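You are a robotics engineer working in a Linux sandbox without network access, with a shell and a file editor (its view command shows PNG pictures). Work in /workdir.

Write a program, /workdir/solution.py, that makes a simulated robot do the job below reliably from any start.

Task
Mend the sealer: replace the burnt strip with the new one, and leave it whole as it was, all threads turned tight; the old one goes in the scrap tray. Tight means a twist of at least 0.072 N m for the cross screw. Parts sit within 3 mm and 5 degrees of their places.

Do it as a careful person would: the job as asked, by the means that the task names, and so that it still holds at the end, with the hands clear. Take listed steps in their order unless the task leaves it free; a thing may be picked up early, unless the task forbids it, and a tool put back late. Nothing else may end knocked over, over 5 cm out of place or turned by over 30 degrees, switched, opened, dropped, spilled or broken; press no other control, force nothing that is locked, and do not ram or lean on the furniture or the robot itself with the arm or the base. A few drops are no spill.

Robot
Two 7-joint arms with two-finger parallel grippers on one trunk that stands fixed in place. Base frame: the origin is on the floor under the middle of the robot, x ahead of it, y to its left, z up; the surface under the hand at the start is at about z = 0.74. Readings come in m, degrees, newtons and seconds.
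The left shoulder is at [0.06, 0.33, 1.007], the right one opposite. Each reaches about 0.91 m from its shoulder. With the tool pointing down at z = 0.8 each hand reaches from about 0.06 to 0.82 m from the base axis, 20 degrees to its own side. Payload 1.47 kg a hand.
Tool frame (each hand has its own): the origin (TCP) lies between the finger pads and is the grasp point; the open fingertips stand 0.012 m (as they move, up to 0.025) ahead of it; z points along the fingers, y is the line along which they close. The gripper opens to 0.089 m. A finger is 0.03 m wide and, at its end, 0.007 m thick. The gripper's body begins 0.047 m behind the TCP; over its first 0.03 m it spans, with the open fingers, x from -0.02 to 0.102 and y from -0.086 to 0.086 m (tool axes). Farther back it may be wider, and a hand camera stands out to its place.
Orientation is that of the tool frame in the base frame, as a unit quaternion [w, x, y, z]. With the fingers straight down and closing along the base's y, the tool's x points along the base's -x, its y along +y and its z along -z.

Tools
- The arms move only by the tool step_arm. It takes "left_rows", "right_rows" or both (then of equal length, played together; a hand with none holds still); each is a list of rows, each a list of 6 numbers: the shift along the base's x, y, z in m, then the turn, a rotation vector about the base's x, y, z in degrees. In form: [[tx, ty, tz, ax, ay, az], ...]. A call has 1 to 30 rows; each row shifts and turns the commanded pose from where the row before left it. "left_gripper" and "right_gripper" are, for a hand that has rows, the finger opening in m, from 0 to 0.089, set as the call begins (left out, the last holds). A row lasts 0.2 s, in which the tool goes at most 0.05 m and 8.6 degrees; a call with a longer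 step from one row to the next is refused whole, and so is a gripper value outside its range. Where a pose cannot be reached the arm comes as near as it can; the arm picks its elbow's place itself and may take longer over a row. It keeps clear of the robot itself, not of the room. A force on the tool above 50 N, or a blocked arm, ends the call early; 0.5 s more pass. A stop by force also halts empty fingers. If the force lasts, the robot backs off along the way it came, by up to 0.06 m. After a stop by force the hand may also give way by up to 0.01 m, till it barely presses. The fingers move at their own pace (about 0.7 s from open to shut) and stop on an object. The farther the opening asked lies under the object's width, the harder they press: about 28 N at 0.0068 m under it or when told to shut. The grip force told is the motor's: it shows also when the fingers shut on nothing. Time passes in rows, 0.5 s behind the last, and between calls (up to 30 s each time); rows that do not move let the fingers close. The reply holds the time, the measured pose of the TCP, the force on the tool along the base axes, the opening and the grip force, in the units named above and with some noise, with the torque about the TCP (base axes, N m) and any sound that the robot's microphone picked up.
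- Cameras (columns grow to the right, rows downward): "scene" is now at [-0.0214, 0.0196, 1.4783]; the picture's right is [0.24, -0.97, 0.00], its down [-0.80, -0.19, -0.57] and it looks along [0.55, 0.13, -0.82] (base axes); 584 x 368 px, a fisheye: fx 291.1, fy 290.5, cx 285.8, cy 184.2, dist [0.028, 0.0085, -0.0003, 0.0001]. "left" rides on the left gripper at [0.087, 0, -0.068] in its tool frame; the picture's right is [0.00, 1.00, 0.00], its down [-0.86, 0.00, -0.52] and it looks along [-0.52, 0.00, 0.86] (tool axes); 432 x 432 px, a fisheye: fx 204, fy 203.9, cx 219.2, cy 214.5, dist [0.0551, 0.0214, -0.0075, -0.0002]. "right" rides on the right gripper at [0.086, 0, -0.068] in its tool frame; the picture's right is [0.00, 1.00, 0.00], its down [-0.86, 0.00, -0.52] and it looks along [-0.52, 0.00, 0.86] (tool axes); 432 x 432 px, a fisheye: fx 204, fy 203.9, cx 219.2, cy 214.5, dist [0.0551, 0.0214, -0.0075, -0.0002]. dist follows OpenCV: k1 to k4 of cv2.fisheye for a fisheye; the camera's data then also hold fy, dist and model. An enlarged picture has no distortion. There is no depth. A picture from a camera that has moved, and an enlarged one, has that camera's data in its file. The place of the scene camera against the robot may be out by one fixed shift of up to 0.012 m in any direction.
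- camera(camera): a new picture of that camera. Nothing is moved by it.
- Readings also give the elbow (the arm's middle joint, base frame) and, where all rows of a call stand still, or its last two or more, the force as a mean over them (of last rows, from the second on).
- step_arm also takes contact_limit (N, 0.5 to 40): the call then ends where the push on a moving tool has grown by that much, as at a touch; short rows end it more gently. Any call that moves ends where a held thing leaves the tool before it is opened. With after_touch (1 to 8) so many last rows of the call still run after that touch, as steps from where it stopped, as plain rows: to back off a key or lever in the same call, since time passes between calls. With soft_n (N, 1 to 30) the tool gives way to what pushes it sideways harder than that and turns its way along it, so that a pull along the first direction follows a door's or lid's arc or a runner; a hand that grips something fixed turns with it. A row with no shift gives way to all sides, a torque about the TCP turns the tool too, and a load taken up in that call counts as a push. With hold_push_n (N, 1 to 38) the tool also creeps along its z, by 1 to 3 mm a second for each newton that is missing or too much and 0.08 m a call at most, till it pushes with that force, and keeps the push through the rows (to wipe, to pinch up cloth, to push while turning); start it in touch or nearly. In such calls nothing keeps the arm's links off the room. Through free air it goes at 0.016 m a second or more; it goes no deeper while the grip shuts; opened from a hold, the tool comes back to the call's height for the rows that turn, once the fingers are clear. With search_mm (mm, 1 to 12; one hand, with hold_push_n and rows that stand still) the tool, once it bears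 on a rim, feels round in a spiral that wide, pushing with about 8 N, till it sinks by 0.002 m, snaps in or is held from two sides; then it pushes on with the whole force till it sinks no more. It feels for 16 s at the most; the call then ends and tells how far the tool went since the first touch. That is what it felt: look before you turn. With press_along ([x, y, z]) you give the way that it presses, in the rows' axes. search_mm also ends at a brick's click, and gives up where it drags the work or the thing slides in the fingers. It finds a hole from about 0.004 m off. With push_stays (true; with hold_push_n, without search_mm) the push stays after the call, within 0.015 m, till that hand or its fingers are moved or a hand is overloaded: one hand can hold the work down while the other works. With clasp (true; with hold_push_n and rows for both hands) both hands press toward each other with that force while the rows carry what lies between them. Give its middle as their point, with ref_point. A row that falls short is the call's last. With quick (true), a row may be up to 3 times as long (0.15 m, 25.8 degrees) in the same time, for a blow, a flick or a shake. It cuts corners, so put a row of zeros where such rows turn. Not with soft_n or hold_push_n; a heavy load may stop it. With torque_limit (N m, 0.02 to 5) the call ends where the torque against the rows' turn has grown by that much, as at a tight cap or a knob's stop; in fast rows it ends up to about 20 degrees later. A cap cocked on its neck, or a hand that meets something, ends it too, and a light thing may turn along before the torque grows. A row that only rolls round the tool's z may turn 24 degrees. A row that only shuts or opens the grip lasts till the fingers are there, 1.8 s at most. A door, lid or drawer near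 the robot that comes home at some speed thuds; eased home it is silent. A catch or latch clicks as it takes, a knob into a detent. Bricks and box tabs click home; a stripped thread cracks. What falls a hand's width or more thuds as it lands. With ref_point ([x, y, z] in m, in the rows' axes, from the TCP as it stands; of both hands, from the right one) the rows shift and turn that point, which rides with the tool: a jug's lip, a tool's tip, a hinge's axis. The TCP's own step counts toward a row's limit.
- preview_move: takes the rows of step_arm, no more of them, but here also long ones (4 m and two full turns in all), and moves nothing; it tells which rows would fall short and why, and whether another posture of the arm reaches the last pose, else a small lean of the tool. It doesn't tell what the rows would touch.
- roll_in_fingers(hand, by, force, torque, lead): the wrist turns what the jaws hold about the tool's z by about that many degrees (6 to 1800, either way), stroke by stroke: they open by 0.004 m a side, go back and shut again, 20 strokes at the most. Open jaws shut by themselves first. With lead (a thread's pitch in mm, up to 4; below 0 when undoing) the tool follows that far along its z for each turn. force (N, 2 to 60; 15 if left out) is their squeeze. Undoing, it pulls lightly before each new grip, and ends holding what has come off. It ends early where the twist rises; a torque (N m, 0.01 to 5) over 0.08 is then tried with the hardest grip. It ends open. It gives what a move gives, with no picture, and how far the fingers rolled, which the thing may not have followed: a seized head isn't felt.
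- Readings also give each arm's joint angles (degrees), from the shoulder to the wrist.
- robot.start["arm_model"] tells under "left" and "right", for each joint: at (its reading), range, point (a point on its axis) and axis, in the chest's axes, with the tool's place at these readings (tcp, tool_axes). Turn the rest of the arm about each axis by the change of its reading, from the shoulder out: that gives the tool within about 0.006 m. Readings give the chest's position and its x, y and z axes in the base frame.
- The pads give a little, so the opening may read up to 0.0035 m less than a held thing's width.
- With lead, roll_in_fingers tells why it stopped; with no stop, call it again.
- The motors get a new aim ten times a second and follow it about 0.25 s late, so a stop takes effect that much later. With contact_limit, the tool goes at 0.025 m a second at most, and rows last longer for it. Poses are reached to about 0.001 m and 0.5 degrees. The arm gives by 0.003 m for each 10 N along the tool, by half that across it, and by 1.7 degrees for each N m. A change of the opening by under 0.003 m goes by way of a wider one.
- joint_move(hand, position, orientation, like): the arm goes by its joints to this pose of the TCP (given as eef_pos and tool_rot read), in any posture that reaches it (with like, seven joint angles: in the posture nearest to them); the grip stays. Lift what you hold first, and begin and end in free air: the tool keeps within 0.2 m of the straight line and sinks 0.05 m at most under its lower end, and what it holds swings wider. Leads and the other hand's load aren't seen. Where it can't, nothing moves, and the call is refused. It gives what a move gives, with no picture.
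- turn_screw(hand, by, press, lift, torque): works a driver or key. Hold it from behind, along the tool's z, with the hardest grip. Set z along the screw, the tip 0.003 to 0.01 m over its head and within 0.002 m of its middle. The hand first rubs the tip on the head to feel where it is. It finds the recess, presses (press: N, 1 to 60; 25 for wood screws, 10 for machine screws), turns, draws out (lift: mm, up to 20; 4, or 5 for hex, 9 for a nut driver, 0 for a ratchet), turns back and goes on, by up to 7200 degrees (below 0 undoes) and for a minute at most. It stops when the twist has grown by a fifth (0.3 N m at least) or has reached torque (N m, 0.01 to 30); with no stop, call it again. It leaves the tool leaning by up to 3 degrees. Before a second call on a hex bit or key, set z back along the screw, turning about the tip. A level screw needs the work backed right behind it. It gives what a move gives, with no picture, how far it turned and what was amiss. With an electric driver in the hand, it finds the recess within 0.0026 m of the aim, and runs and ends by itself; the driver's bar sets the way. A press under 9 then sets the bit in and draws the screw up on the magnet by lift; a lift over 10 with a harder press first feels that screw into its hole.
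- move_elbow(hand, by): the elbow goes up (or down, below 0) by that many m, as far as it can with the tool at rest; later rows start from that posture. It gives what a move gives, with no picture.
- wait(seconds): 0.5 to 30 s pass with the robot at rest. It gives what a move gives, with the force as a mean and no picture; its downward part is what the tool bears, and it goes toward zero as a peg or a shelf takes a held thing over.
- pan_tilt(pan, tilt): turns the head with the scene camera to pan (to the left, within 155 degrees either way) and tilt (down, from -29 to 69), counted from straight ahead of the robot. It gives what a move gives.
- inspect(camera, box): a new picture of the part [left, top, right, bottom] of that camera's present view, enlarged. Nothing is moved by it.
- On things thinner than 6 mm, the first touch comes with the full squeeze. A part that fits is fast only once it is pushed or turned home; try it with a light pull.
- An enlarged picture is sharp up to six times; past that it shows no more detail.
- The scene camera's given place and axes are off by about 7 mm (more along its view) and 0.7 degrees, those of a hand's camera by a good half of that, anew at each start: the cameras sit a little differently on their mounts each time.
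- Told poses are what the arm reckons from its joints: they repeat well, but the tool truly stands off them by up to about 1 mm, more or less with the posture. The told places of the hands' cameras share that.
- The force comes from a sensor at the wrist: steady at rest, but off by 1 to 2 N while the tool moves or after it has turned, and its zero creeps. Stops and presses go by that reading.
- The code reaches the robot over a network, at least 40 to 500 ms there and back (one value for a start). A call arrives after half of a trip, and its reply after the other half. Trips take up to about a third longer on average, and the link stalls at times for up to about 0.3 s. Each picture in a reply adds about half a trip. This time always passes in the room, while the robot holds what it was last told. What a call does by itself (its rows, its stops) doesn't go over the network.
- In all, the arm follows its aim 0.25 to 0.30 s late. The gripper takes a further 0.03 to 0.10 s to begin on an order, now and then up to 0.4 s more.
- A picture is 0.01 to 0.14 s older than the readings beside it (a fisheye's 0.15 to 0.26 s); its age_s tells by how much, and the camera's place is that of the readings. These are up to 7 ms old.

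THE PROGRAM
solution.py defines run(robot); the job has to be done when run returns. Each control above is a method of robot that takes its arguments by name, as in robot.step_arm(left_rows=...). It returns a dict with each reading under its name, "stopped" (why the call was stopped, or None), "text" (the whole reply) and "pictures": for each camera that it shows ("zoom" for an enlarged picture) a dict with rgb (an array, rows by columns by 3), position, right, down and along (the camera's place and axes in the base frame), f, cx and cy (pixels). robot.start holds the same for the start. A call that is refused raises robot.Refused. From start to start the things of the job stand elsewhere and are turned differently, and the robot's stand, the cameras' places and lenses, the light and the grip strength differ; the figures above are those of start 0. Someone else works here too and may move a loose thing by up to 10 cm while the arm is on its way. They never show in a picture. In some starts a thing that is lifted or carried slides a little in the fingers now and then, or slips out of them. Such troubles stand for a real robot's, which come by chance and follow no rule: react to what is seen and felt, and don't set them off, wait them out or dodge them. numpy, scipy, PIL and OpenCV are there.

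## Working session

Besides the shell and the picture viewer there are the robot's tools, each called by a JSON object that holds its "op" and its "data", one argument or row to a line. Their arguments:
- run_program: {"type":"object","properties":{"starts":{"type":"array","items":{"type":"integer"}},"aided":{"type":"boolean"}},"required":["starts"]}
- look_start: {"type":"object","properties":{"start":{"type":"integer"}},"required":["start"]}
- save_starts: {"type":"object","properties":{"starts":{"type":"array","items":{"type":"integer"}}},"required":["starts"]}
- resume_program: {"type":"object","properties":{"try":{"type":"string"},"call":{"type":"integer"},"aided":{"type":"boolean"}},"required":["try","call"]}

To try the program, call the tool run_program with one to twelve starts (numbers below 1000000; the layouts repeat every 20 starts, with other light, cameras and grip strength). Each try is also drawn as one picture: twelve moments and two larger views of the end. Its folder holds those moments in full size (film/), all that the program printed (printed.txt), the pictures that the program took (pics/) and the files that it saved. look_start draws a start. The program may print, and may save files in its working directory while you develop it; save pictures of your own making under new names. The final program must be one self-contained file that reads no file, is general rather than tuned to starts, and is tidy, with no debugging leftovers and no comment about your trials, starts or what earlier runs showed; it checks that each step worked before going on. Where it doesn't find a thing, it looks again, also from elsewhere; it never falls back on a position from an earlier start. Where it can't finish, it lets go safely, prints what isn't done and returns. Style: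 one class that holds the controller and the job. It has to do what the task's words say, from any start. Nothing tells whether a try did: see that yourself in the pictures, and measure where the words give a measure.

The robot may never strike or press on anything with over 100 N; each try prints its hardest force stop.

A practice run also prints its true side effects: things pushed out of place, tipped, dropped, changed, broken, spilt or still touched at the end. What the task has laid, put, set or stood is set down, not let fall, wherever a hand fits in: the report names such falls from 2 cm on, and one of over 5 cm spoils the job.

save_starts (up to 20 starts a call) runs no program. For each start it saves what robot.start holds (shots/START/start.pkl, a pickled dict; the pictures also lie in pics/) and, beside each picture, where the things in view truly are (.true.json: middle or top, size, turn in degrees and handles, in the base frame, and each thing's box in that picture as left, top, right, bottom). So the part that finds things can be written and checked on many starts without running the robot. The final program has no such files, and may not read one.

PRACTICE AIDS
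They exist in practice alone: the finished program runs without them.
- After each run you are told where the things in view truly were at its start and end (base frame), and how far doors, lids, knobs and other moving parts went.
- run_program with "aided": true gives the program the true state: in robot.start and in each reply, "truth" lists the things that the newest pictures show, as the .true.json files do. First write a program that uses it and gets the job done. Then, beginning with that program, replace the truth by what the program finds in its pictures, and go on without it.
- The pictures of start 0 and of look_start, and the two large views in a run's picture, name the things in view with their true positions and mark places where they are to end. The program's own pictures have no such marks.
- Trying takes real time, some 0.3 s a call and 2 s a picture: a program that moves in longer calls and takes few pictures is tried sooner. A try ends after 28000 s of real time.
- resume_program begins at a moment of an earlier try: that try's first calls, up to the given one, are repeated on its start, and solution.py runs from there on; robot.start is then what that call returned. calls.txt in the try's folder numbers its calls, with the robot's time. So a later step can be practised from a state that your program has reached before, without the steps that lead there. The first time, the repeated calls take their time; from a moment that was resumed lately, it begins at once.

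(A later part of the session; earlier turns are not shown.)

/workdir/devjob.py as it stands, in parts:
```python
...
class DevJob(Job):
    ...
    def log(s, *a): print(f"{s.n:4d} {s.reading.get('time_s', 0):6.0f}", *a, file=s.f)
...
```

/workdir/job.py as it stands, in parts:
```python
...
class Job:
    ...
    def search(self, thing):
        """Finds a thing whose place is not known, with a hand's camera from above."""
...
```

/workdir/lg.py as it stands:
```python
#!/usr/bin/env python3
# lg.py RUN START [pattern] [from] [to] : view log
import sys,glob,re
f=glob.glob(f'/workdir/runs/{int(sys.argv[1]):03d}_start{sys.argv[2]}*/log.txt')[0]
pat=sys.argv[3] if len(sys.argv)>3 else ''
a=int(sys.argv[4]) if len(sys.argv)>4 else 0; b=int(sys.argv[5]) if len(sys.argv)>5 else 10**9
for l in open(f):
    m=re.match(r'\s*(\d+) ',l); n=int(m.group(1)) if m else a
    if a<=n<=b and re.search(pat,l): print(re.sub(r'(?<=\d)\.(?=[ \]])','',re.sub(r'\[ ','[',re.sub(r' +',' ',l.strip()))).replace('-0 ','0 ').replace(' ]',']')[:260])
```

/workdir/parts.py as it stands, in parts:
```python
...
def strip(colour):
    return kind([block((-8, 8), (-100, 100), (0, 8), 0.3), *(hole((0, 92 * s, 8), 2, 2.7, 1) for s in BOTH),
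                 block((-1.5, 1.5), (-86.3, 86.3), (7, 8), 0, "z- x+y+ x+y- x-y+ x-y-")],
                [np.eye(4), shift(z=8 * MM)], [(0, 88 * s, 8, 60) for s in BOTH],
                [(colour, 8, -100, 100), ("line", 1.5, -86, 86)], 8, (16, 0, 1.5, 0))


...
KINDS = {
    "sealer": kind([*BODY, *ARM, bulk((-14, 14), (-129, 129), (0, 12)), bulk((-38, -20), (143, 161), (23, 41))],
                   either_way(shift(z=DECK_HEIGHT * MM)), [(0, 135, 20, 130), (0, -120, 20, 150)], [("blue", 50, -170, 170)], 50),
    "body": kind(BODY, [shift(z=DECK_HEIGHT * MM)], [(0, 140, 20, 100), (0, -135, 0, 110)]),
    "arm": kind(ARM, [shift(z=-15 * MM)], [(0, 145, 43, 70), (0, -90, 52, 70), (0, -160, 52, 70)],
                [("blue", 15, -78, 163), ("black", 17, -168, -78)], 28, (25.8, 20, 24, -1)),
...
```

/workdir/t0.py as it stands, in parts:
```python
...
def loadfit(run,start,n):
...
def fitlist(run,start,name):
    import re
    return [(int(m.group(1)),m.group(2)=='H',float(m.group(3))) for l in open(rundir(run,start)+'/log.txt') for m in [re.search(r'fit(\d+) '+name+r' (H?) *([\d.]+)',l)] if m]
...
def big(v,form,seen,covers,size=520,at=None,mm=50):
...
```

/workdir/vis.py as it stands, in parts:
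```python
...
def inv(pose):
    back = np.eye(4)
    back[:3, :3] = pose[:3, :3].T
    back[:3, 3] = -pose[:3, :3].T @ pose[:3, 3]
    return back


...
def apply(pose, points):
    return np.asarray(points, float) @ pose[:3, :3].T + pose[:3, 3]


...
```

```bash
cd /workdir && cat > tipres.py <<'EOF'
#!/usr/bin/env python3
# residual of believed tip against believed screw at the end of spells
import sys,glob,re,numpy as np
from scipy.spatial.transform import Rotation as R
num=lambda s:np.array([float(x) for x in s.replace(',',' ').split()])
for st in sys.argv[2:]:
    L=[re.sub(r' +',' ',l.strip()) for l in open(glob.glob(f'runs/{int(sys.argv[1]):03d}_start{st}*/log.txt')[0])]
    rows=[];pend=None;out=[]
    for i,l in enumerate(L):
        if 'DRIVER' in l:
            tip=num(re.search(r'tip \[(.*?)\]',l).group(1))
            if pend:
                P,Rm,scr,why,t0,ang=pend; pend=None
                r=P+Rm@tip-scr; good=abs(ang)>40 and ('twist' in why or not why) or 'twist' in why
                out.append(f"{'+' if good else '-'}({r[0]:.1f},{r[1]:.1f},{r[2]:.0f})")
                if good: rows.append((r,Rm))
        if ' body ' in l and 'fit' in l: b=num(re.search(r'at \[(.*?)\]',l).group(1))
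        if 'screw' in l and 'fit' in l and ' H ' not in l and 'driver' not in l: s=num(re.search(r'at \[(.*?)\]',l).group(1))
        if ' turn_ ' in l:
            m=re.findall(r'\[(.*?)\]',l); P=num(m[0]); Rm=(R.from_rotvec(num(m[1]),degrees=True)*R.from_euler('y',180,degrees=True)).as_matrix()
            scr=b[:3]+R.from_euler('z',b[5],degrees=True).apply(s[:3])+(0,0,4)
            why=re.search(r"'stopped': (.*?),",L[i+1]).group(1); why='' if why=='None' else why
            pend=(P,Rm,scr,why,tip,float(re.search(r"'turned': ([-\d.]+)",L[i+1]).group(1)))
    if len(rows)<3: continue
    A=np.vstack([np.hstack([np.eye(2),Rm[:2,:2]]) for r,Rm in rows]); y=np.hstack([r[:2] for r,_ in rows])
    x=np.linalg.solve(A.T@A+0.05*np.eye(4),A.T@y); R0=(R.from_euler('z',90,degrees=True)*R.from_euler('y',180,degrees=True)).as_matrix()[:2,:2]
    print(st,'world',x[:2].round(1),'tool',x[2:].round(1),'at start pose',(x[:2]+R0@x[2:]).round(1),'rms',np.std(A@x-y).round(2),len(rows),'of',len(out))
    if len(sys.argv)<5: print(' '.join(out))
EOF
chmod +x tipres.py; ./tipres.py 34 120 121 122 123 124 126 127 128 129 133 135; ./tipres.py 34 129 135
```

```text
120 world [-1.6  0.8] tool [ 3.2 -0.7] at start pose [-1.  -2.5] rms 0.29 4 of 8
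121 world [-0.1  1.8] tool [ 0.5 -0.5] at start pose [0.5 1.4] rms 0.82 18 of 18
122 world [0.4 0.8] tool [0.7 0.2] at start pose [0.2 0.1] rms 1.28 14 of 21
123 world [2.3 0.2] tool [ 2.3 -2.3] at start pose [ 4.6 -2.1] rms 0.94 8 of 10
124 world [-0.7  0.8] tool [ 0.9 -0.6] at start pose [-0.2 -0.1] rms 0.9 16 of 17
126 world [-1.4  0.4] tool [ 3.9 -0.9] at start pose [-0.5 -3.5] rms 1.82 9 of 14
127 world [0.  0.1] tool [ 2.6 -0.4] at start pose [ 0.4 -2.5] rms 1.06 6 of 6
128 world [-1. -0.] tool [ 1.3 -0. ] at start pose [-1.  -1.4] rms 1.16 7 of 7
129 world [-2.   3.3] tool [0.1 1.3] at start pose [-3.3  3.1] rms 3.58 17 of 40
133 world [0.8 1.6] tool [ 0.8 -3.6] at start pose [4.4 0.8] rms 1.38 6 of 6
135 world [-0.6  0.4] tool [ 2.1 -1.3] at start pose [ 0.7 -1.7] rms 0.68 8 of 14
129 world [-2.   3.3] tool [0.1 1.3] at start pose [-3.3  3.1] rms 3.58 17 of 40
+(-1.3,3.5,3) +(-2.4,4.8,2) +(-1.8,5.3,3) +(-0.9,6.9,4) -(-1.8,2.8,3) +(-0.1,0.0,-2) +(-1.9,0.8,3) +(-2.1,1.4,3) -(-1.6,2.3,1) -(-3.7,7.5,-9) -(-11.7,3.9,-9) -(-5.9,10.0,-9) -(-7.3,9.2,-9) -(-8.5,1.3,-9) -(-7.1,3.5,-9) +(-5.6,16.0,-7) +(-4.7,16.9,-8) -(-7.9,3.3,-9) -(-8.8,8.7,-9) -(-9.8,7.6,-9) -(-6.3,6.8,-9) -(-8.3,6.7,-34) -(-13.0,11.1,-11) +(-0.6,1.8,1) -(-9.1,3.1,-2) -(14.9,-3.9,-9) -(16.0,12.3,-9) -(8.8,20.3,3) -(15.3,2.2,-9) -(5.5,-1.8,-6) -(7.9,0.4,-6) -(8.7,0.6,-6) -(5.6,4.1,-6) +(-1.4,0.9,0) +(-0.7,1.1,-3) +(-0.9,0.6,-3) +(-0.4,1.8,-1) +(-1.1,2.2,-1) +(-1.3,0.0,-4) +(-0.3,0.8,-3)
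135 world [-0.6  0.4] tool [ 2.1 -1.3] at start pose [ 0.7 -1.7] rms 0.68 8 of 14
+(-2.4,2.7,3) +(-3.2,3.1,3) +(-2.0,-0.1,6) +(-2.8,1.7,3) +(-2.0,2.6,3) -(6.0,2.6,-3) +(-2.8,2.3,2) +(-1.7,2.4,2) -(-3.3,11.3,0) -(0.2,11.1,-1) -(0.7,10.8,-0) +(-2.3,2.3,3) -(-7.1,-0.8,-4) -(-3.0,3.6,2)
```

```bash
cd /workdir && cat t0.py; ./lg.py 34 129 'driver H' 895 905;  ./lg.py 34 135 'driver H' 465 480; ls runs/034_start129/pics | sed -n '1,3p;900,903p'; ls runs/034_start129/pics | wc -l; du -sh runs; df -h . | tail -1
```

```text
import sys,time,pickle
from types import SimpleNamespace
from functools import partial
exec(open('/workdir/vis.py').read()+open('/workdir/parts.py').read())
src=open('/workdir/devjob.py').read(); exec(src[src.index('def overlay'):src.index('class DevJob')])
np.set_printoptions(precision=2,suppress=True,linewidth=200)
import glob
import json,os
_IDX={}
def rundir(run,start): return glob.glob(f'/workdir/runs/{run:03d}_start{start}')[0] if glob.glob(f'/workdir/runs/{run:03d}_start{start}') else glob.glob(f'/workdir/runs/{run:03d}_start{start}*')[0]
def _key(l): return tuple(np.round(np.r_[l['position'],l['along'],l['f'],l['cx'],l.get('age_s',0)],4))
def loadpic(png):
    p=json.load(open(png[:-4]+'.json')); p['rgb']=cv2.imread(png)[:,:,::-1].copy(); return p
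def loadfit(run,start,n):
    R=rundir(run,start)
    if R not in _IDX:
        fs=sorted(glob.glob(R+'/pics/*.json')); _IDX[R]=(fs,np.array([_key(json.load(open(f))) for f in fs]))
    d=pickle.load(open(f'{R}/fits/{n}.pkl','rb')); fs,K=_IDX[R]
    for v in d['views']:
        f=fs[np.abs((K-_key(v['lens']))*(1e3,1e3,1e3,1e3,1e3,1e3,.1,.1,100)).sum(1).argmin()]; v['file']=f[:-5]+'.png'
        v['image']=make_view(loadpic(v['file']))['image']
    d['covers']=[[(f,inv(v['pose'])@p,.0003) for f,p in v['hands']]+[(KINDS[k].form,inv(v['pose'])@p,-.0003) for k,p in d['things'].items() if k in KINDS] for v in d['views']]
    return d
def fitlist(run,start,name):
    import re
    return [(int(m.group(1)),m.group(2)=='H',float(m.group(3))) for l in open(rundir(run,start)+'/log.txt') for m in [re.search(r'fit(\d+) '+name+r' (H?) *([\d.]+)',l)] if m]
def refit(d,doubt=None,span='same',pose=None):
    pose=d['pose'] if pose is None else pose
    by,m=best_nudge([(v,KINDS[d['name']].form,inv(v['pose'])@pose,c) for v,c in zip(d['views'],d['covers'])],d['doubt'] if doubt is None else doubt,d['span'] if isinstance(span,str) else span)
    return pose@by,m
def show(items,out='/tmp/o.png',cols=4):
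    a=[overlay(v,KINDS[d['name']].form,inv(v['pose'])@p,c) for d,p in items for v,c in zip(d['views'],d['covers'])]
    a=[i for i,n in a if n>2]; c=min(cols,len(a)); a+=[a[0]*0]*(-len(a)%c)
    cv2.imwrite(out,np.vstack([np.hstack(a[k:k+c]) for k in range(0,len(a),c)]))
def big(v,form,seen,covers,size=520,at=None,mm=50):
    W=v['image'].shape[0]; o=np.zeros(2); w=W
    if at is not None:
        p=apply(seen,np.multiply(at,MM)); c=project(v,p); w=v['lens']['f']*mm*MM/np.linalg.norm(p); o=c-w/2
    k=size/w
    im=cv2.warpAffine(np.ascontiguousarray(v['image'][:,:,::-1]).astype(np.uint8),np.array([[k,0,-o[0]*k],[0,k,-o[1]*k]]),(size,size),flags=cv2.INTER_CUBIC)
    pts,px,n,sc,sl=expected_edges(v,form,seen,covers)
    if len(pts):
        off,cl=find_edges(v,px,n,np.maximum(np.maximum(0.4,3*sl)*sc,1.9))
        for u,f,c,s in zip(px,off,cl,sc*sl):
            cv2.circle(im,tuple(int(round(x*4)) for x in (u-o)*k),5,(0,255,0) if c>.3 and abs(f)<2*np.hypot(.4,s) else (255,0,255),-1,cv2.LINE_AA,2)
    return im
def closeups(items,at,mm,cols=3,size=500):
    ims=[]
    for d in items:
        form=KINDS[d['name']].form; pose=refit(d,span=None,pose=d['result'])[0]
        def merit(vc):
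            p=apply(inv(vc[0]['pose'])@pose,np.multiply(at,MM)); return vc[0]['lens']['f']/np.linalg.norm(p)*inside(vc[0],project(vc[0],p))*(p[2]>0)
        v,c=max(zip(d['views'],d['covers']),key=merit); ims.append(big(v,form,inv(v['pose'])@pose,c,size,at,mm))
    c=min(cols,len(ims)); ims+=[ims[0]*0]*(-len(ims)%c)
    cv2.imwrite('/tmp/o.png',np.vstack([np.hstack(ims[k:k+c]) for k in range(0,len(ims),c)]))

def callpics(run,start):
    R=rundir(run,start); fs=sorted((f for f in glob.glob(R+'/pics/*.png') if not os.path.basename(f).startswith('000')),key=lambda f:int(os.path.basename(f).split('_')[0]))
    cs=[int(l.split()[0]) for l in open(R+'/calls.txt') if l.split()[-1] in ('camera','inspect')]
    return dict(zip(cs[::-1],fs[::-1]))
901 1733 fit172 driver H 0.99 moved [0 0.06 -0.14 -0.22 0 -0.13] at [80.4 6.49 140.51 -31.66 -109.31 107.96]
473 1278 fit89 driver H 0.81 moved [0.03 0.16 -0.03 -0.04 0 0.02] at [82.22 11.94 140.61 -31.42 -108.31 109.61]
000_left.json
000_left.png
000_right.json
587_zoom.png
592_zoom.json
592_zoom.png
596_zoom.json
1212
10G	runs
/dev/vda        252G   12G   70G  15% /
```

```bash
cd /workdir && cat > /tmp/a.py <<'EOF'
exec(open('/workdir/t0.py').read())
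ims=[]
for st,k in ((135,8),(126,3),(129,14),(121,5)):
    n=[f for f in fitlist(34,st,'driver') if f[1]][k+1]; d=loadfit(34,st,n[0]); form=KINDS['driver'].form; print(st,n)
    for v,c,at,mm in zip(d['views'][1:],d['covers'][1:],((0,15,0),(0,135,0)),(70,36)):
        ims.append(big(v,form,inv(v['pose'])@d['result'],c,400,at,mm))
cv2.imwrite('/tmp/o.png',np.vstack([np.hstack(ims[::2]),np.hstack(ims[1::2])]))
EOF
python3 /tmp/a.py
```

```text
135 (83, True, 0.79)
126 (64, True, 0.79)
129 (172, True, 0.99)
121 (70, True, 0.99)
```

View /tmp/o.png

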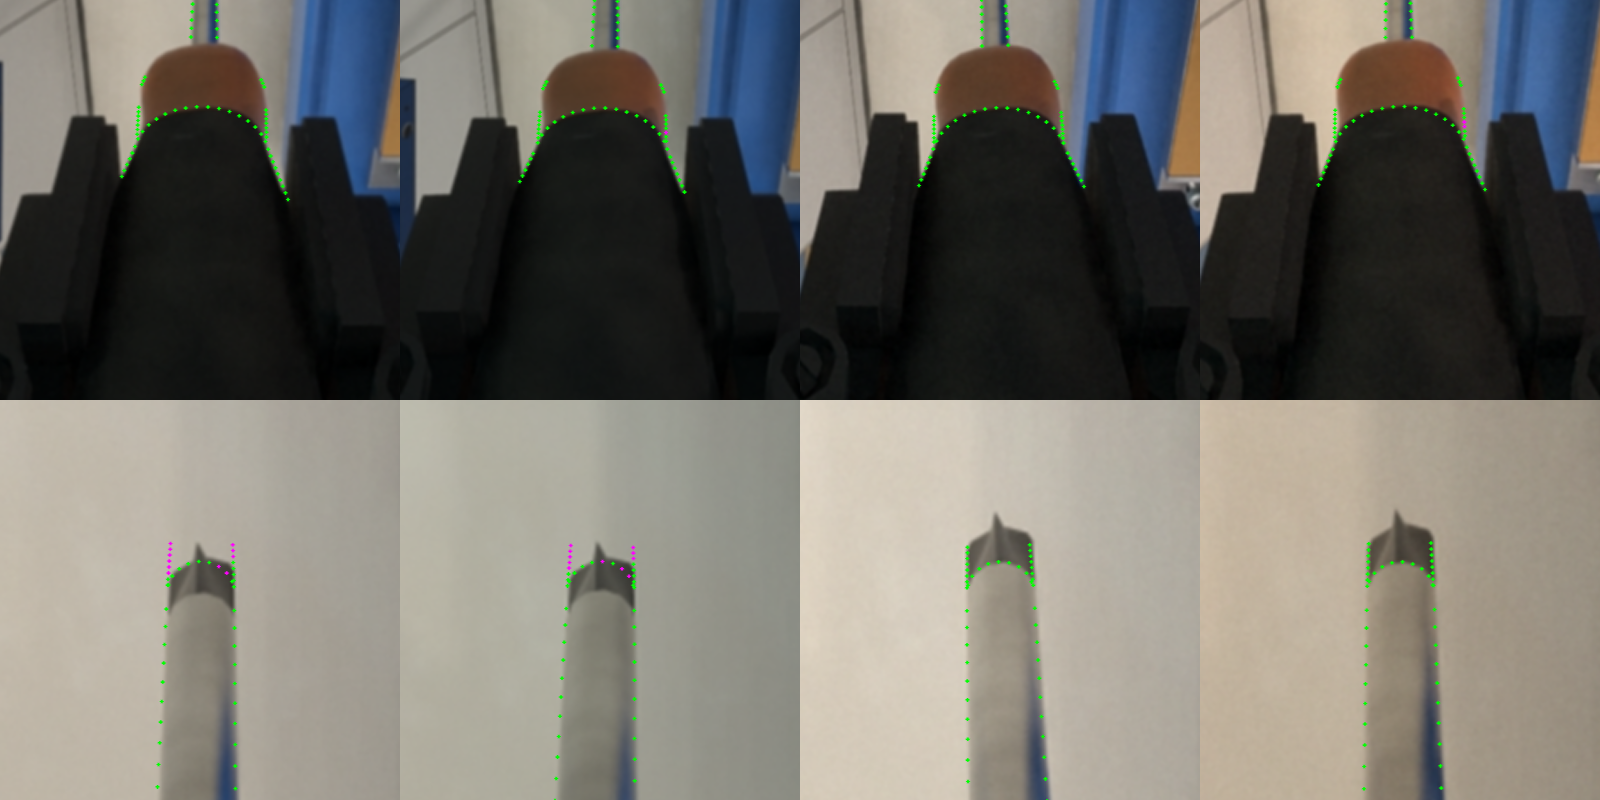

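```bash
cd /workdir && sed -n '/^def shape/,$p' vis.py | head -330
```

```text
def shape(*pieces):
    edges = [rows for piece in pieces for rows in piece[1]]
    return {"solids": [solid for piece in pieces for solid in piece[0]],
            "edges": np.vstack(edges) if edges else np.zeros((0, 16))}


def hidden(points, eye, solids, margin):
    """Which of the points are hidden from the eye by solids that have grown by the margin."""
    rays = eye - points
    rays[np.abs(rays) < 1e-9] = 1e-9
    result = np.zeros(len(points), bool)
    for span, axis in solids:
        low, high = (span[:, 0] - margin - points) / rays, (span[:, 1] + margin - points) / rays
        enter, leave = np.minimum(low, high).max(1), np.maximum(low, high).min(1)
        if axis is not None:
            flat = 1 - EYE[axis]
            p, d = (points - span.mean(1)) * flat, rays * flat
            radius = (span[axis - 1, 1] - span[axis - 1, 0]) / 2 + margin
            a, b = (d * d).sum(1), (p * d).sum(1)
            root = np.sqrt(np.maximum(b * b - a * ((p * p).sum(1) - radius ** 2), 0))
            enter, leave = np.maximum(enter, (-b - root) / a), np.minimum(leave, (-b + root) / a)
        result |= np.maximum(enter, 0) < np.minimum(leave, 1)
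    return result


def filling(form, share=1.0):
    """Points that fill a shape's solids, or that share of their size."""
    ticks = [[(low + high + share * (high - low) * np.linspace(-1, 1, min(int((high - low) / 0.008) + 2, 10))) / 2
              for low, high in span] for span, _ in form["solids"]]
    return np.vstack([np.stack(np.meshgrid(*axes), -1).reshape(-1, 3) for axes in ticks])


def touches(points, form, margin):
    spans = np.array([span for span, _ in form["solids"]])
    low, high = spans[..., 0] - margin, spans[..., 1] + margin
    points = points[((points > low.min(0)) & (points < high.max(0))).all(1), None]
    return bool(((points > low) & (points < high)).all(2).any())


def contour(rows, eye):
    """Where rows of an edge table lie and run as seen from the eye, and whether they face it."""
    base, along, first, second, rounding, flank, slope, _ = np.split(rows, [3, 6, 9, 12, 13, 14, 15], axis=1)
    sight = unit(eye - base)
    faces = (dot(sight, first) > 0.03).astype(int) + (dot(sight, second) > 0.03)
    across, bisector = unit(np.cross(along, sight)), unit(first + second)
    toward = np.cross(across, along)
    lean = np.clip(slope * dot(sight, along) / np.maximum(dot(sight, toward), 1e-6), -1, 1)
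    side = np.where(flank != 0, flank, np.sign(dot(across, bisector)))
    out = np.where(faces == 2, bisector, side * across * np.sqrt(1 - lean ** 2) + toward * lean)
    shows = ((flank != 0) & (np.abs(lean) < 0.9)) | (faces == 1) | ((faces == 2) & (rounding < 1.1 * MM))
    return base + rounding * out, unit(along + slope * out), shows[:, 0]


def outline(form, eye):
    """The edge points of a shape that show from the eye (in its axes): places, directions and slack."""
    points, directions, shows = contour(form["edges"], eye)
    shows &= ~hidden(points, eye, form["solids"], -0.3 * MM)
    return points[shows], directions[shows], form["edges"][shows, -1]


# ---------------------------------------------------------------- pictures

SURE, FOUND, PASSABLE = 0.72, 0.6, 0.5


def project(view, points):
    """Pixels of points that are given in the camera's axes."""
    lens, depth = view["lens"], points[..., 2:]
    if lens.get("model") != "fisheye":
        return points[..., :2] / np.maximum(depth, 1e-3) * lens["f"] + (lens["cx"], lens["cy"])
    off = np.linalg.norm(points[..., :2], axis=-1, keepdims=True)
    angle = np.arctan2(off, depth)
    bent = angle * np.polyval([*lens["dist"][::-1], 1], angle ** 2)
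    return points[..., :2] * bent / np.maximum(off, 1e-9) * (lens["f"], lens["fy"]) + (lens["cx"], lens["cy"])


def sample(image, pixels):
    grid = pixels.reshape(-1, pixels.shape[-2], 2).astype(np.float32)
    values = cv2.remap(image, grid, None, cv2.INTER_LINEAR, borderMode=cv2.BORDER_REPLICATE)
    return values.reshape(*pixels.shape[:-1], -1)


def inside(view, pixels, margin=3):
    rows, columns = view["image"].shape[:2]
    result = (pixels > margin).all(-1) & (pixels < (columns - 1 - margin, rows - 1 - margin)).all(-1)
    if view["lens"].get("model") == "fisheye":
        middle = view["lens"]["cx"], view["lens"]["cy"]
        result &= np.linalg.norm(pixels - middle, axis=-1) < 1.1 * view["lens"]["f"]
    return result


def make_view(picture):
    told = np.eye(4)
    told[:3, :3] = Rotation.from_matrix(np.array([picture[k] for k in ("right", "down", "along")]).T).as_matrix()
    told[:3, 3] = picture["position"]
    image = cv2.GaussianBlur(np.asarray(picture["rgb"], np.float32), (0, 0), 0.8)
    return {"told": told, "image": image, "lens": {k: v for k, v in picture.items() if k != "rgb"}}


def expected_edges(view, form, seen, covers):
    """Where a shape's edges should show: points, pixels, normals, pixels per mm and slack.

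    'seen' is the shape's pose in the camera's axes; 'covers' lists (shape, such a pose, margin).
    """
    points, along, slack = outline(form, inv(seen)[:3, 3])
    near = apply(seen, points)
    pixels = project(view, near)
    keep = inside(view, pixels) & (near[:, 2] > 0.01)
    for other, pose, margin in covers:
        back = inv(pose)
        keep &= ~hidden(apply(back, near), back[:3, 3], other["solids"], margin)
    points, near, pixels = points[keep], near[keep], pixels[keep]
    along = along[keep] @ seen[:3, :3].T
    normals = unit(project(view, near + 1e-4 * along) - pixels)[:, ::-1] * (1, -1)
    moved = project(view, near + 1e-4 * unit(np.cross(along, near))) - pixels
    return points, pixels, normals, np.abs((moved * normals).sum(1)) * 10, slack[keep]


def find_edges(view, pixels, normals, reach):
    """For each pixel: how far along its normal the likeliest edge within reach lies, and how clear it is."""
    steps = np.arange(-np.ceil(reach.max()) - 2, np.ceil(reach.max()) + 2.1, 0.5)
    tangents = normals[:, ::-1] * (1, -1)
    profile = sum(sample(view["image"], (pixels + k * tangents)[:, None] + steps[:, None] * normals[:, None])
                  for k in (-1.5, 0, 1.5)) / 3
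    slope = np.linalg.norm(profile[:, 4:] - profile[:, :-4], axis=2) / 2
    slope *= 150 / (profile[:, 2:-2].mean(2) + 50)
    left, middle, right, steps = slope[:, :-2], slope[:, 1:-1], slope[:, 2:], steps[3:-3]
    peak = (middle >= left) & (middle > right) & (np.abs(steps) <= reach[:, None])
    merit = peak * np.sqrt(middle) * np.exp(-(steps / reach[:, None]) ** 2)
    best = np.arange(len(pixels)), merit.argmax(1)
    bend = np.minimum(left[best] - 2 * middle[best] + right[best], -1e-6)
    offsets = steps[best[1]] + np.clip(0.25 * (left[best] - right[best]) / bend, -0.25, 0.25)
    strength = middle[best] * peak[best]
    return offsets, strength ** 2 / (strength ** 2 + 4.0 ** 2)


def adjust(terms, doubt, reaches=(2.5, 1.5, 1.0, 0.6, 0.4), start=0):
    """Finds the numbers for which shapes best match the edges in pictures.

    A term is (view, shape, place, covers); place(numbers) is the shape's pose in the camera's axes.
    'doubt' tells how far each number may lie from zero. Returns the numbers and a mark from 0 to 1:
    the share of edge points found where they should be, for the doubtful number that is borne out worst.
    """
    doubt = np.array(doubt, float)
    free, numbers = np.flatnonzero(doubt > 0), np.zeros(len(doubt)) + start
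    for reach in reaches:
        slopes, gaps, clear, widths = [], [], [], []
        for view, form, place, covers in terms:
            points, pixels, normals, scale, slack = expected_edges(view, form, place(numbers), covers)
            if len(points) < 3:
                continue
            width = np.maximum(np.maximum(reach, 3 * slack) * scale, 1.5 + reach)
            offsets, clearness = find_edges(view, pixels, normals, width)
            moved = [project(view, apply(place(numbers + 0.01 * np.eye(len(doubt))[k]), points)) for k in free]
            noise = np.hypot(0.4, slack * scale)
            slopes.append(((np.array(moved) - pixels) * normals).sum(2).T / 0.01 / noise[:, None])
            gaps.append(offsets / noise)
            widths.append(width / noise)
            clear.append(clearness)
        if sum(map(len, gaps)) < 15:
            return numbers, 0.0
        slopes, gaps, clear, widths = map(np.concatenate, (slopes, gaps, clear, widths))
        step = np.zeros(len(free))
        for _ in range(6):
            weights = 0.2 * clear / (1 + ((gaps - slopes @ step) / (0.4 * widths)) ** 2) ** 2
            normal = slopes.T @ (slopes * weights[:, None]) + np.diag(doubt[free] ** -2.0)
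            step = np.linalg.solve(normal, slopes.T @ (weights * gaps) - numbers[free] / doubt[free] ** 2)
        numbers[free] += step
    found = (clear > 0.3) & (np.abs(gaps - slopes @ step) < 2.0)
    bearing = (slopes * doubt[free])[:, (free < 6) & (doubt[free] >= 1)] ** 2
    return numbers, float(((found @ bearing + 2 * found.mean()) / (bearing.sum(0) + 2)).min())


def grain(image):
    """Per pixel, the doubled direction of the edge there, as a vector of length 0 to 1."""
    level = 150 / (image.mean(2, keepdims=True) + 50) / 8
    gx, gy = (cv2.Sobel(image, cv2.CV_32F, dx, 1 - dx) * level for dx in (1, 0))
    total = (gx * gx + gy * gy).sum(2) + 6.0 ** 2
    return np.dstack([(gx * gx - gy * gy).sum(2) / total, 2 * (gx * gy).sum(2) / total])


def scan(terms, span):
    """Tries a grid of nudges up to the span and gives the best few that differ.

    A term is (view, shape, its pose in the camera's axes, covers).
    """
    corners = terms[0][1]["edges"][:, None, :3] / MM
    levers = np.r_[1, 1, 1, np.radians(np.linalg.norm(np.cross(corners, EYE), axis=2).max(0)) / 2]
    step = 0.6
    while np.prod(2 * np.round(span * levers / step) + 1) > 12000:
        step *= 1.1
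    ticks = [np.arange(-count, count + 1) * step / lever for count, lever in zip(np.round(span * levers / step), levers)]
    shifts, turns = (np.stack(np.meshgrid(*axes), -1).reshape(-1, 3) for axes in (ticks[:3], ticks[3:]))
    scores = np.zeros((len(turns), len(shifts)))
    for view, form, seen, covers in terms:
        points, _, normals, scale, _ = expected_edges(view, form, seen, covers)
        if len(points) < 3:
            continue
        field = cv2.GaussianBlur(grain(view["image"]), (0, 0), 0.3 + 0.4 * step * np.median(scale))
        every = slice(None, None, 1 + len(points) // 150)
        points, (nx, ny) = points[every], normals[every].T
        for score, spin in zip(scores, turns):
            pixels = project(view, apply(seen, apply(turn(*spin), points) + shifts[:, None] * MM))
            found = sample(field, pixels)
            score += ((found[..., 0] * (nx * nx - ny * ny) + found[..., 1] * 2 * nx * ny) * inside(view, pixels)).sum(1)
    nudges = np.hstack([np.tile(shifts, (len(turns), 1)), np.repeat(turns, len(shifts), 0)])
    scores, best = scores.ravel(), []
    for _ in range(3):
        best.append(nudges[scores.argmax()])
        scores[np.linalg.norm((nudges - best[-1]) * levers, axis=1) < 2.5 * step] = -np.inf
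    return best


def best_nudge(terms, doubt, span, lead=0.0):
    """The step (a pose, in the shape's axes) after which a shape matches best, and its mark; terms as for scan.

    A far step must beat the nearest one's mark by the lead.
    """
    def refine(step):
        numbers, mark = adjust([(view, form, partial(nudge, seen @ step), covers)
                                for view, form, seen, covers in terms], doubt)
        return nudge(step, numbers), mark

    best = nearest = refine(np.eye(4))
    middle = np.eye(4)
    for share in (1, 0.5) if np.any(span) and terms else ():
        if best[1] >= SURE:
            break
        nudges = scan([(view, form, seen @ middle, covers) for view, form, seen, covers in terms], np.multiply(span, share))
        best = max(best, *(refine(nudge(middle, by)) for by in nudges), key=lambda result: result[1])
        middle = best[0]
    return nearest if nearest[1] >= max(best[1] - lead, PASSABLE) else best


def tint(image, white):
    """Redness, yellowness and brightness, measured against the board's colour."""
    r, g, b = np.moveaxis(image / white + 0.03, -1, 0)
    return np.stack([(r - g) / (r + g), (g - b) / (g + b), 0.25 * np.log((r + g + b) / 3)], -1)


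def stencil(paint, angle, cell):
    """For patches of paint turned by an angle: a filter for each colour, and one for their edges."""
    border = 2.5 * cell
    half = int(max(np.hypot(x + border, max(-low, high) + border) for _, x, low, high in paint) / cell) + 1
    rows, columns = np.mgrid[-half:half + 1, -half:half + 1] * cell
    cos, sin = np.cos(np.radians(angle)), np.sin(np.radians(angle))
    across, along = cos * columns + sin * rows, cos * rows - sin * columns
    outside, edges = {}, 0
    for colour, x, low, high in paint:
        sides, ends = np.abs(across) - x, np.maximum(low - along, along - high)
        outside[colour] = np.minimum(outside.get(colour, np.inf), np.maximum(sides, ends))
        edges = edges + np.where(sides > ends, 1, -2) * np.maximum(1 - np.abs(np.maximum(sides, ends)) / cell, 0)
    filters = {}
    for colour in set(outside) & set(COLOURS):
        within, around = outside[colour] <= 0, (outside[colour] > 0.7 * cell) & (outside[colour] < border)
        filters[colour] = (within / within.sum() - 0.7 * around / around.sum()).astype(np.float32)
    edges = edges / np.abs(edges).sum()
    return filters, [(edges * weight).astype(np.float32) for weight in (cos * cos - sin * sin, 2 * cos * sin)]


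def sightings(view, paint, level, area, cell, covers):
    """The likeliest places (score, x, y, angle) of a painted thing within an area of the level's xy plane."""
    ticks = [np.arange(low + 3, high - 3, cell) * MM for low, high in area]
    grid = np.stack(np.meshgrid(*ticks, [0.0]), -1)[:, :, 0]
    near = apply(inv(view["pose"]) @ level, grid)
    pixels = project(view, near)
    free = inside(view, pixels) & (near[..., 2] > 0.02)
    if free.sum() < 100:
        return []
    crop = tuple(slice(index.min(), index.max() + 1) for index in np.nonzero(free))
    grid, near, free = grid[crop], near[crop], free[crop]
    image = sample(view["image"], pixels[crop])
    light = image[free].sum(1)
    white = image[free][light >= np.percentile(light, 75)].mean(0)
    for other, pose, margin in covers:
        back = inv(pose)
        free[free] = ~hidden(apply(back, near[free]), back[:3, 3], other["solids"], margin)
    tints, edges = tint(image, white), grain(image) * free[..., None]
    likeness = {colour: (free * np.exp(-(((tints - COLOURS[colour]) / 0.2) ** 2).sum(-1))).astype(np.float32)
                for colour, *_ in paint if colour in COLOURS}
    length = max(max(-low, high) for _, _, low, high in paint)
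    best, angles = np.full(free.shape, -1.0), np.zeros(free.shape)
    for angle in np.linspace(-180, 180, int(np.clip(3 * length / cell, 12, 150)), endpoint=False):
        filters, edge_filters = stencil(paint, angle, cell)
        score = sum(cv2.filter2D(edges[..., k], -1, edge_filters[k], borderType=cv2.BORDER_CONSTANT) for k in (0, 1))
        for colour, weights in filters.items():
            score += 2 / len(filters) * cv2.filter2D(likeness[colour], -1, weights, borderType=cv2.BORDER_CONSTANT)
        angles[score > best], best = angle, np.maximum(best, score)
    found = []
    for _ in range(4):
        peak = np.unravel_index(best.argmax(), best.shape)
        found.append((best[peak], *grid[peak][:2], angles[peak]))
        best[np.linalg.norm(grid - grid[peak], axis=-1) < max(0.012, 0.4 * length * MM)] = -1
    return found
```

```bash
cd /workdir && ./lg.py 34 129 'DRIVER|CAL|truth cross screwdriver' 0 1500 | awk '{ $2=""; print }' | paste - - | sed 's/truth cross screwdriver//; s/DRIVER//' | cut -c1-130 | head -34; ./lg.py 34 129 '' 871 892 | cut -c1-200 | grep -v 'truth'; ls runs/034_start129/film
```

```text
36  CAL left 0.82 [-3.75 0.64 -9.04 -0.25 0.21 -0.08] [396.38 -31.56 814 0 0 0.04]	146  CAL right 0.75 [-2.27 2.5 -9.69 0.58 0.18 
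169   [-140 -298 -47] yaw 90.0 tilt 0 z [-62 -31]	282   True tip [2.2 -0.4 156.8] lean [0.9 0.2] w 28.7
282   [76 16 90] yaw -171.0 tilt 87 z [-13 193]	301   True tip [0.3 0.1 156.9] lean [0.4 0.3] w 28.7
301   [77 14 90] yaw 178.0 tilt 87 z [-13 193]	320   True tip [-2.8 0.8 156.9] lean [-0.6 0.5] w 28.7
320   [76 15 90] yaw 160.0 tilt 86 z [-13 193]	339   True tip [-3.3 0.7 156.9] lean [-0.7 0.5] w 28.7
339   [78 13 90] yaw 160.0 tilt 86 z [-13 193]	358   True tip [-2.2 0.6 156.9] lean [-0.5 0.2] w 28.7
358   [78 10 90] yaw 177.0 tilt 87 z [-13 193]	376   True tip [-2.9 0.7 156.9] lean [-0.8 0.3] w 28.7
376   [77 11 90] yaw 173.0 tilt 86 z [-13 193]	390   True tip [-2.9 0.7 156.8] lean [-0.8 0.3] w 28.7
390   [77 10 90] yaw 175.0 tilt 86 z [-13 193]	409   True tip [-3.3 0.5 157] lean [-0.8 0.2] w 28.7
409   [76 9 90] yaw 172.0 tilt 87 z [-13 193]	427   True tip [-3.4 0.6 157.1] lean [-0.8 0.3] w 28.7
427   [78 9 90] yaw 177.0 tilt 86 z [-13 193]	446   True tip [-2.5 0.5 157] lean [-0.5 0.2] w 28.7
446   [77 7 90] yaw 180.0 tilt 86 z [-13 193]	484   True tip [-2 0.3 157] lean [-0.4 0.2] w 28.7
484   [77 10 90] yaw 177.0 tilt 86 z [-13 193]	502   True tip [-1.8 0.4 157] lean [-0.4 0.2] w 28.7
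502   [77 11 91] yaw -180.0 tilt 86 z [-12 193]	865   True tip [-1.8 0.2 156.9] lean [-0.4 0.1] w 28.7
865   [78 10 90] yaw -177.0 tilt 86 z [-13 193]	883   True tip [-2.3 0 156.8] lean [-0.6 0] w 28.7
883   [76 10 90] yaw 179.0 tilt 87 z [-13 193]	901   True tip [-3.1 -0.1 156.9] lean [-0.9 0] w 28.7
901   [77 9 90] yaw 175.0 tilt 87 z [-13 193]	920   True tip [-4.2 0 157] lean [-1.3 0.1] w 28.7
920   [78 10 90] yaw 164.0 tilt 86 z [-13 193]	940   True tip [-4.6 0.2 156.8] lean [-1.5 0.1] w 28.7
940   [77 9 90] yaw 163.0 tilt 87 z [-13 193]	958   True tip [-5.3 0 156.8] lean [-1.7 0] w 28.7
958   [77 10 90] yaw 159.0 tilt 86 z [-13 193]	976   True tip [-1.8 -0.2 157.1] lean [-0.6 -0.1] w 28.7
976   [77 6 90] yaw 174.0 tilt 87 z [-13 193]	995   True tip [-2.4 -0.2 156.8] lean [-0.9 0] w 28.7
995   [76 10 90] yaw 174.0 tilt 86 z [-13 193]	1014   True tip [-3.2 -0.1 156.9] lean [-1.2 0] w 28.7
1014   [77 9 90] yaw 173.0 tilt 86 z [-12 193]	1032   True tip [-4 -0.3 157] lean [-1.5 -0.1] w 28.7
1032   [77 10 90] yaw 164.0 tilt 86 z [-13 193]	1051   True tip [-4.4 0 156.9] lean [-1.6 0] w 28.7
1051   [77 9 90] yaw 162.0 tilt 87 z [-13 193]	1070   True tip [-5 0.2 157.1] lean [-1.8 0.1] w 28.7
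1070   [76 8 90] yaw 158.0 tilt 87 z [-13 193]	1089   True tip [-5.5 0.3 156.8] lean [-2 0.1] w 28.7
1089   [76 8 90] yaw 158.0 tilt 87 z [-13 193]	1107   True tip [-5.2 2.5 181.6] lean [-1.6 0.9] w 29.0
1107   [76 1 90] yaw 132.0 tilt 86 z [-14 194]	1125   False tip [-16.8 1.1 178.8] lean [-6.4 0.2] w 29.0
1125   [78 7 89] yaw 111.0 tilt 86 z [-15 193]	1132   False tip [-17.2 1.1 179.6] lean [-6.5 0.2] w 29.0
1132   [77 -4 89] yaw 111.0 tilt 86 z [-16 193]	1166   True tip [-4.2 -5.6 158.9] lean [-0.2 -2.4] w 33.6
1166   [80 11 90] yaw 94.0 tilt 87 z [-13 193]	1183   True tip [-8.9 -2.9 158.8] lean [-2.2 -1.2] w 33.3
1183   [74 16 90] yaw 100.0 tilt 85 z [-13 194]	1201   True tip [-3.4 0.3 158.5] lean [-0.3 0.1] w 32.9
1201   [76 9 90] yaw 126.0 tilt 87 z [-12 193]	1219   True tip [3.6 -0.4 158.2] lean [2.1 -0.1] w 32.9
1219   [79 12 90] yaw 167.0 tilt 89 z [-12 193]	1238   True tip [5.6 -0.8 158.2] lean [2.8 -0.3] w 32.9
871 1565 fit167 body 0.87 moved [0.01 0.02 0 0 0 0.02] at [402.4 -21.54 814 0 0 -0.17]
871 1565 fit168 left screw 0.88 moved [-0.12 -0.17 -0.34 0 0 0] at [-0.12 117.83 7.66 0 0 0]
871 1565 HEIGHT left screw 4.7 threaded None
872 1567 step_ l 3 [402.6 95.1 1002.4] [-0.1 0.1 90.1] F [-0.2, -0.2, -0.9] w 28.7
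873 1569 step_ l 8 [402.8 95.1 987.9] [0 0.1 90.1] F [0.1, 0.0, -0.6] w 28.7
874 1632 turn_ l 0 [400.2 97.7 973.6] [1.5 3.3 -138.6] F [-1.1, 0.1, 0.7] w 28.7 [3, -12, 30, 126, 4, 65, 73] turned: 0.0 | stopped: the bit has found no recess
874 1632 turn {'stopped': 'the bit has found no recess', 'time_s': 1631.7, 'turned': 0.0}
875 1634 step_ l 8 [400.2 96.2 1003.2] [1.5 3.1 -138.6] F [-0.2, 0.0, -1.1] w 28.7
876 1639 step_ l 19 [481.5 -14.7 984.1] [-0.1 0 90] F [0.5, -0.1, -1.2] w 28.7 [9, 16, 34, 97, -10, 70, -44]
877 1641 step_ l 7 [481.6 -13.9 954.1] [-0.1 -0.1 89.8] F [-0.1, 0.0, -0.6] w 28.7
878 1644 step_ l 21 [481.8 -14.1 908.7] [-0.1 -0.1 89.8] F [-0.5, 0.4, 0.4] w 28.7 [10, 20, 33, 104, -12, 59, -42] stopped in row 14 (left hand): TOUCH;
879 1646 step_ l 4 [481.7 -14.2 958.9] [-0.1 0 89.8] F [-0.1, -0.1, -0.7] w 28.7
883 1647 fit169 driver H 0.99 moved [-0.03 0.06 0.03 -0.22 0 -0.04] at [79.56 7.55 140.6 -31.72 -109.34 108.26]
883 1647 DRIVER True tip [-2.3 0 156.8] lean [-0.6 0] w 28.7
884 1648 step_ l 1 [481.1 -13.7 968.8] [-0.1 0 89.8] F [-0.1, -0.2, -1.2] w 28.7
885 1650 step_ l 5 [402.2 93.5 1012] [-0.1 0 89.8] F [0.2, -0.2, -0.5] w 28.7
889 1651 fit170 body 0.85 moved [-0.06 0.15 0 0 0 0.03] at [402.33 -21.41 814 0 0 -0.16]
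889 1651 fit171 left screw 0.87 moved [-0.02 -0.19 0.08 0 0 0] at [-0.02 117.81 7.74 0 0 0]
889 1651 HEIGHT left screw 4.7 threaded None
890 1653 step_ l 3 [402.3 94 1001.9] [-0.1 0 89.8] F [-0.1, 0.1, -1.1] w 28.7
891 1655 step_ l 8 [402.3 94.3 988] [-0.1 0 89.8] F [-0.1, 0.0, -0.4] w 28.7
892 1718 turn_ l 0 [394.3 96 973.8] [0.8 3 -125.3] F [-0.6, 0.3, -0.6] w 28.7 [-13, -15, 45, 126, 10, 66, 82] turned: 0.0 | stopped: the bit has found no recess
892 1718 turn {'stopped': 'the bit has found no recess', 'time_s': 1717.7, 'turned': 0.0}
00_0s.png
01_56s.png
02_100s.png
03_189s.png
04_317s.png
05_759s.png
06_1269s.png
07_1561s.png
08_1980s.png
09_2762s.png
10_3437s.png
11_4217s.png
```

```bash
cd /workdir && cat > spells.py <<'EOF'
#!/usr/bin/env python3
import sys,glob,re,numpy as np
num=lambda s:np.array([float(x) for x in s.replace(',',' ').split()])
rows=[]
for run in sys.argv[1:]:
  for f in sorted(glob.glob(f'/workdir/runs/{int(run):03d}_start*/log.txt')):
    L=[re.sub(r' +',' ',l.strip()) for l in open(f)]; st=f.split('start')[1].split('/')[0]; pend=None
    for i,l in enumerate(L):
        if 'DRIVER' in l: tip=num(re.search(r'tip \[(.*?)\]',l).group(1)); lean=num(re.search(r'lean \[(.*?)\]',l).group(1)); w=float(l.split()[-1])
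        if 'driver H' in l: mark=float(re.search(r'H ([\d.]+)',l).group(1))
        if 'HEIGHT' in l:
            H=float(l.split()[5]); name=l.split()[3]
            if pend and pend['name']==name: pend['dH']=H-pend['H']
            pend=None
        if ' turn_ ' in l:
            m=re.findall(r'\[(.*?)\]',l); why=re.search(r"'stopped': (.*?),",L[i+1]).group(1); t=float(re.search(r"'turned': ([-\d.]+)",L[i+1]).group(1))
            pend=dict(st=st,run=run,name=name,tip=tip,lean=lean,w=w,mark=mark,H=H,why=why,t=t,j=num(m[3]),dH=np.nan,dt=float(l.split()[1])-float(L[i-1].split()[1])); rows.append(pend)
if __name__=='__main__':
    bad=lambda r: any(k in r['why'] for k in('no recess','left its','slid')) or ('further' in r['why'] and r['H']<4.3 and abs(r['dH'])<.6)
    def tab(title,key,rows):
        d={}
        for r in rows: d.setdefault(key(r),[]).append(r)
        print(title,'; '.join(f"{k}: {sum(map(bad,v))}/{len(v)} ({np.nanmean([abs(r['dH']) for r in v if r['why']=='None'] or [0]):.1f})" for k,v in sorted(d.items())))
    tab('mark',lambda r:r['mark']>.9,rows); g=[r for r in rows if r['mark']>.9]
    tab('start',lambda r:r['st'],g)
    g=[r for r in g if r['st']!='129']
    tab('H',lambda r:round(r['H']),g); tab('offx',lambda r:round(r['tip'][0]/2)*2,g); tab('offy',lambda r:round(r['tip'][1]),g); tab('j1',lambda r:round(r['j'][0]/15)*15,g); tab('w',lambda r:round(r['w']),g); tab('side',lambda r:r['name'],g)
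    for r in g:
        if bad(r) or 'twist' in r['why'] and r['H']>3: print(r['st'],r['name'],r['tip'],r['H'],round(r['dH'],1),r['why'],r['t'],r['j'][:3])
EOF
chmod +x spells.py; ./spells.py 33 34 2>/dev/null
```

```text
mark False: 27/80 (1.2); True: 19/110 (1.4)
start 102: 2/5 (0.5); 103: 0/3 (0.4); 104: 0/2 (0.7); 113: 0/3 (0.6); 115: 0/3 (0.5); 120: 3/3 (0.0); 121: 0/18 (1.2); 122: 2/13 (1.4); 123: 1/10 (1.6); 124: 0/14 (1.5); 125: 0/1 (1.1); 126: 0/2 (1.7); 127: 0/5 (1.6); 128: 0/6 (1.4); 129: 11/18 (1.0); 133: 0/4 (1.8)
H 0: 1/27 (1.1); 1: 3/19 (1.4); 2: 1/13 (1.7); 3: 2/12 (1.7); 4: 1/12 (1.5); 5: 0/8 (1.2); 6: 0/1 (0.7)
offx -6: 0/2 (0.0); -4: 1/10 (1.7); -2: 0/41 (1.3); 0: 6/35 (1.4); 2: 1/3 (2.1); 4: 0/1 (0.8)
offy -1: 0/6 (1.0); 0: 5/63 (1.5); 1: 1/13 (1.4); 2: 1/3 (0.6); 3: 0/3 (1.0); 4: 0/1 (1.0); 5: 0/1 (0.4); 6: 0/1 (1.0); 8: 1/1 (0.0)
j1 -45: 1/8 (1.2); -30: 2/8 (1.7); -15: 0/4 (1.8); 0: 0/4 (1.3); 15: 0/15 (1.4); 30: 0/19 (1.4); 45: 3/13 (1.6); 60: 1/16 (1.2); 75: 1/5 (1.0)
w 29: 7/81 (1.4); 30: 1/1 (0.0); 31: 0/10 (1.5)
side left: 3/37 (1.5); right: 5/55 (1.3)
102 right [-2.000e-01  1.000e-01  1.567e+02] 0.8 0.1 'the bit has found no recess' 0.0 [ 56.  19. -12.]
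102 right [-5.000e-01 -1.000e-01  1.567e+02] 0.9 0.0 'the bit has found no recess' 0.0 [47. 18.  0.]
120 left [  0.5   0.4 157.5] 2.1 0.9 'the bit has left its recess' -122.0 [-24. -23.  48.]
120 left [  0.2   0.5 157.6] 3.0 0.9 'the bit has left its recess' -121.0 [-48. -41.  63.]
120 left [-1.000e-01  9.000e-01  1.573e+02] 3.9 0.7 'the bit has left its recess' -136.0 [-34. -26.  54.]
122 right [ -0.9   7.8 157.6] 0.4 0.2 'the bit has left its recess' -396.0 [ 77.  27. -40.]
122 right [  2.7   1.6 158. ] 1.4 0.4 'the bit has found no recess' 0.0 [38. 19. 11.]
123 right [ -4.2   0.4 157.1] 3.4 -0.1 'it comes no further out' -483.0 [51. 22.  4.]
```

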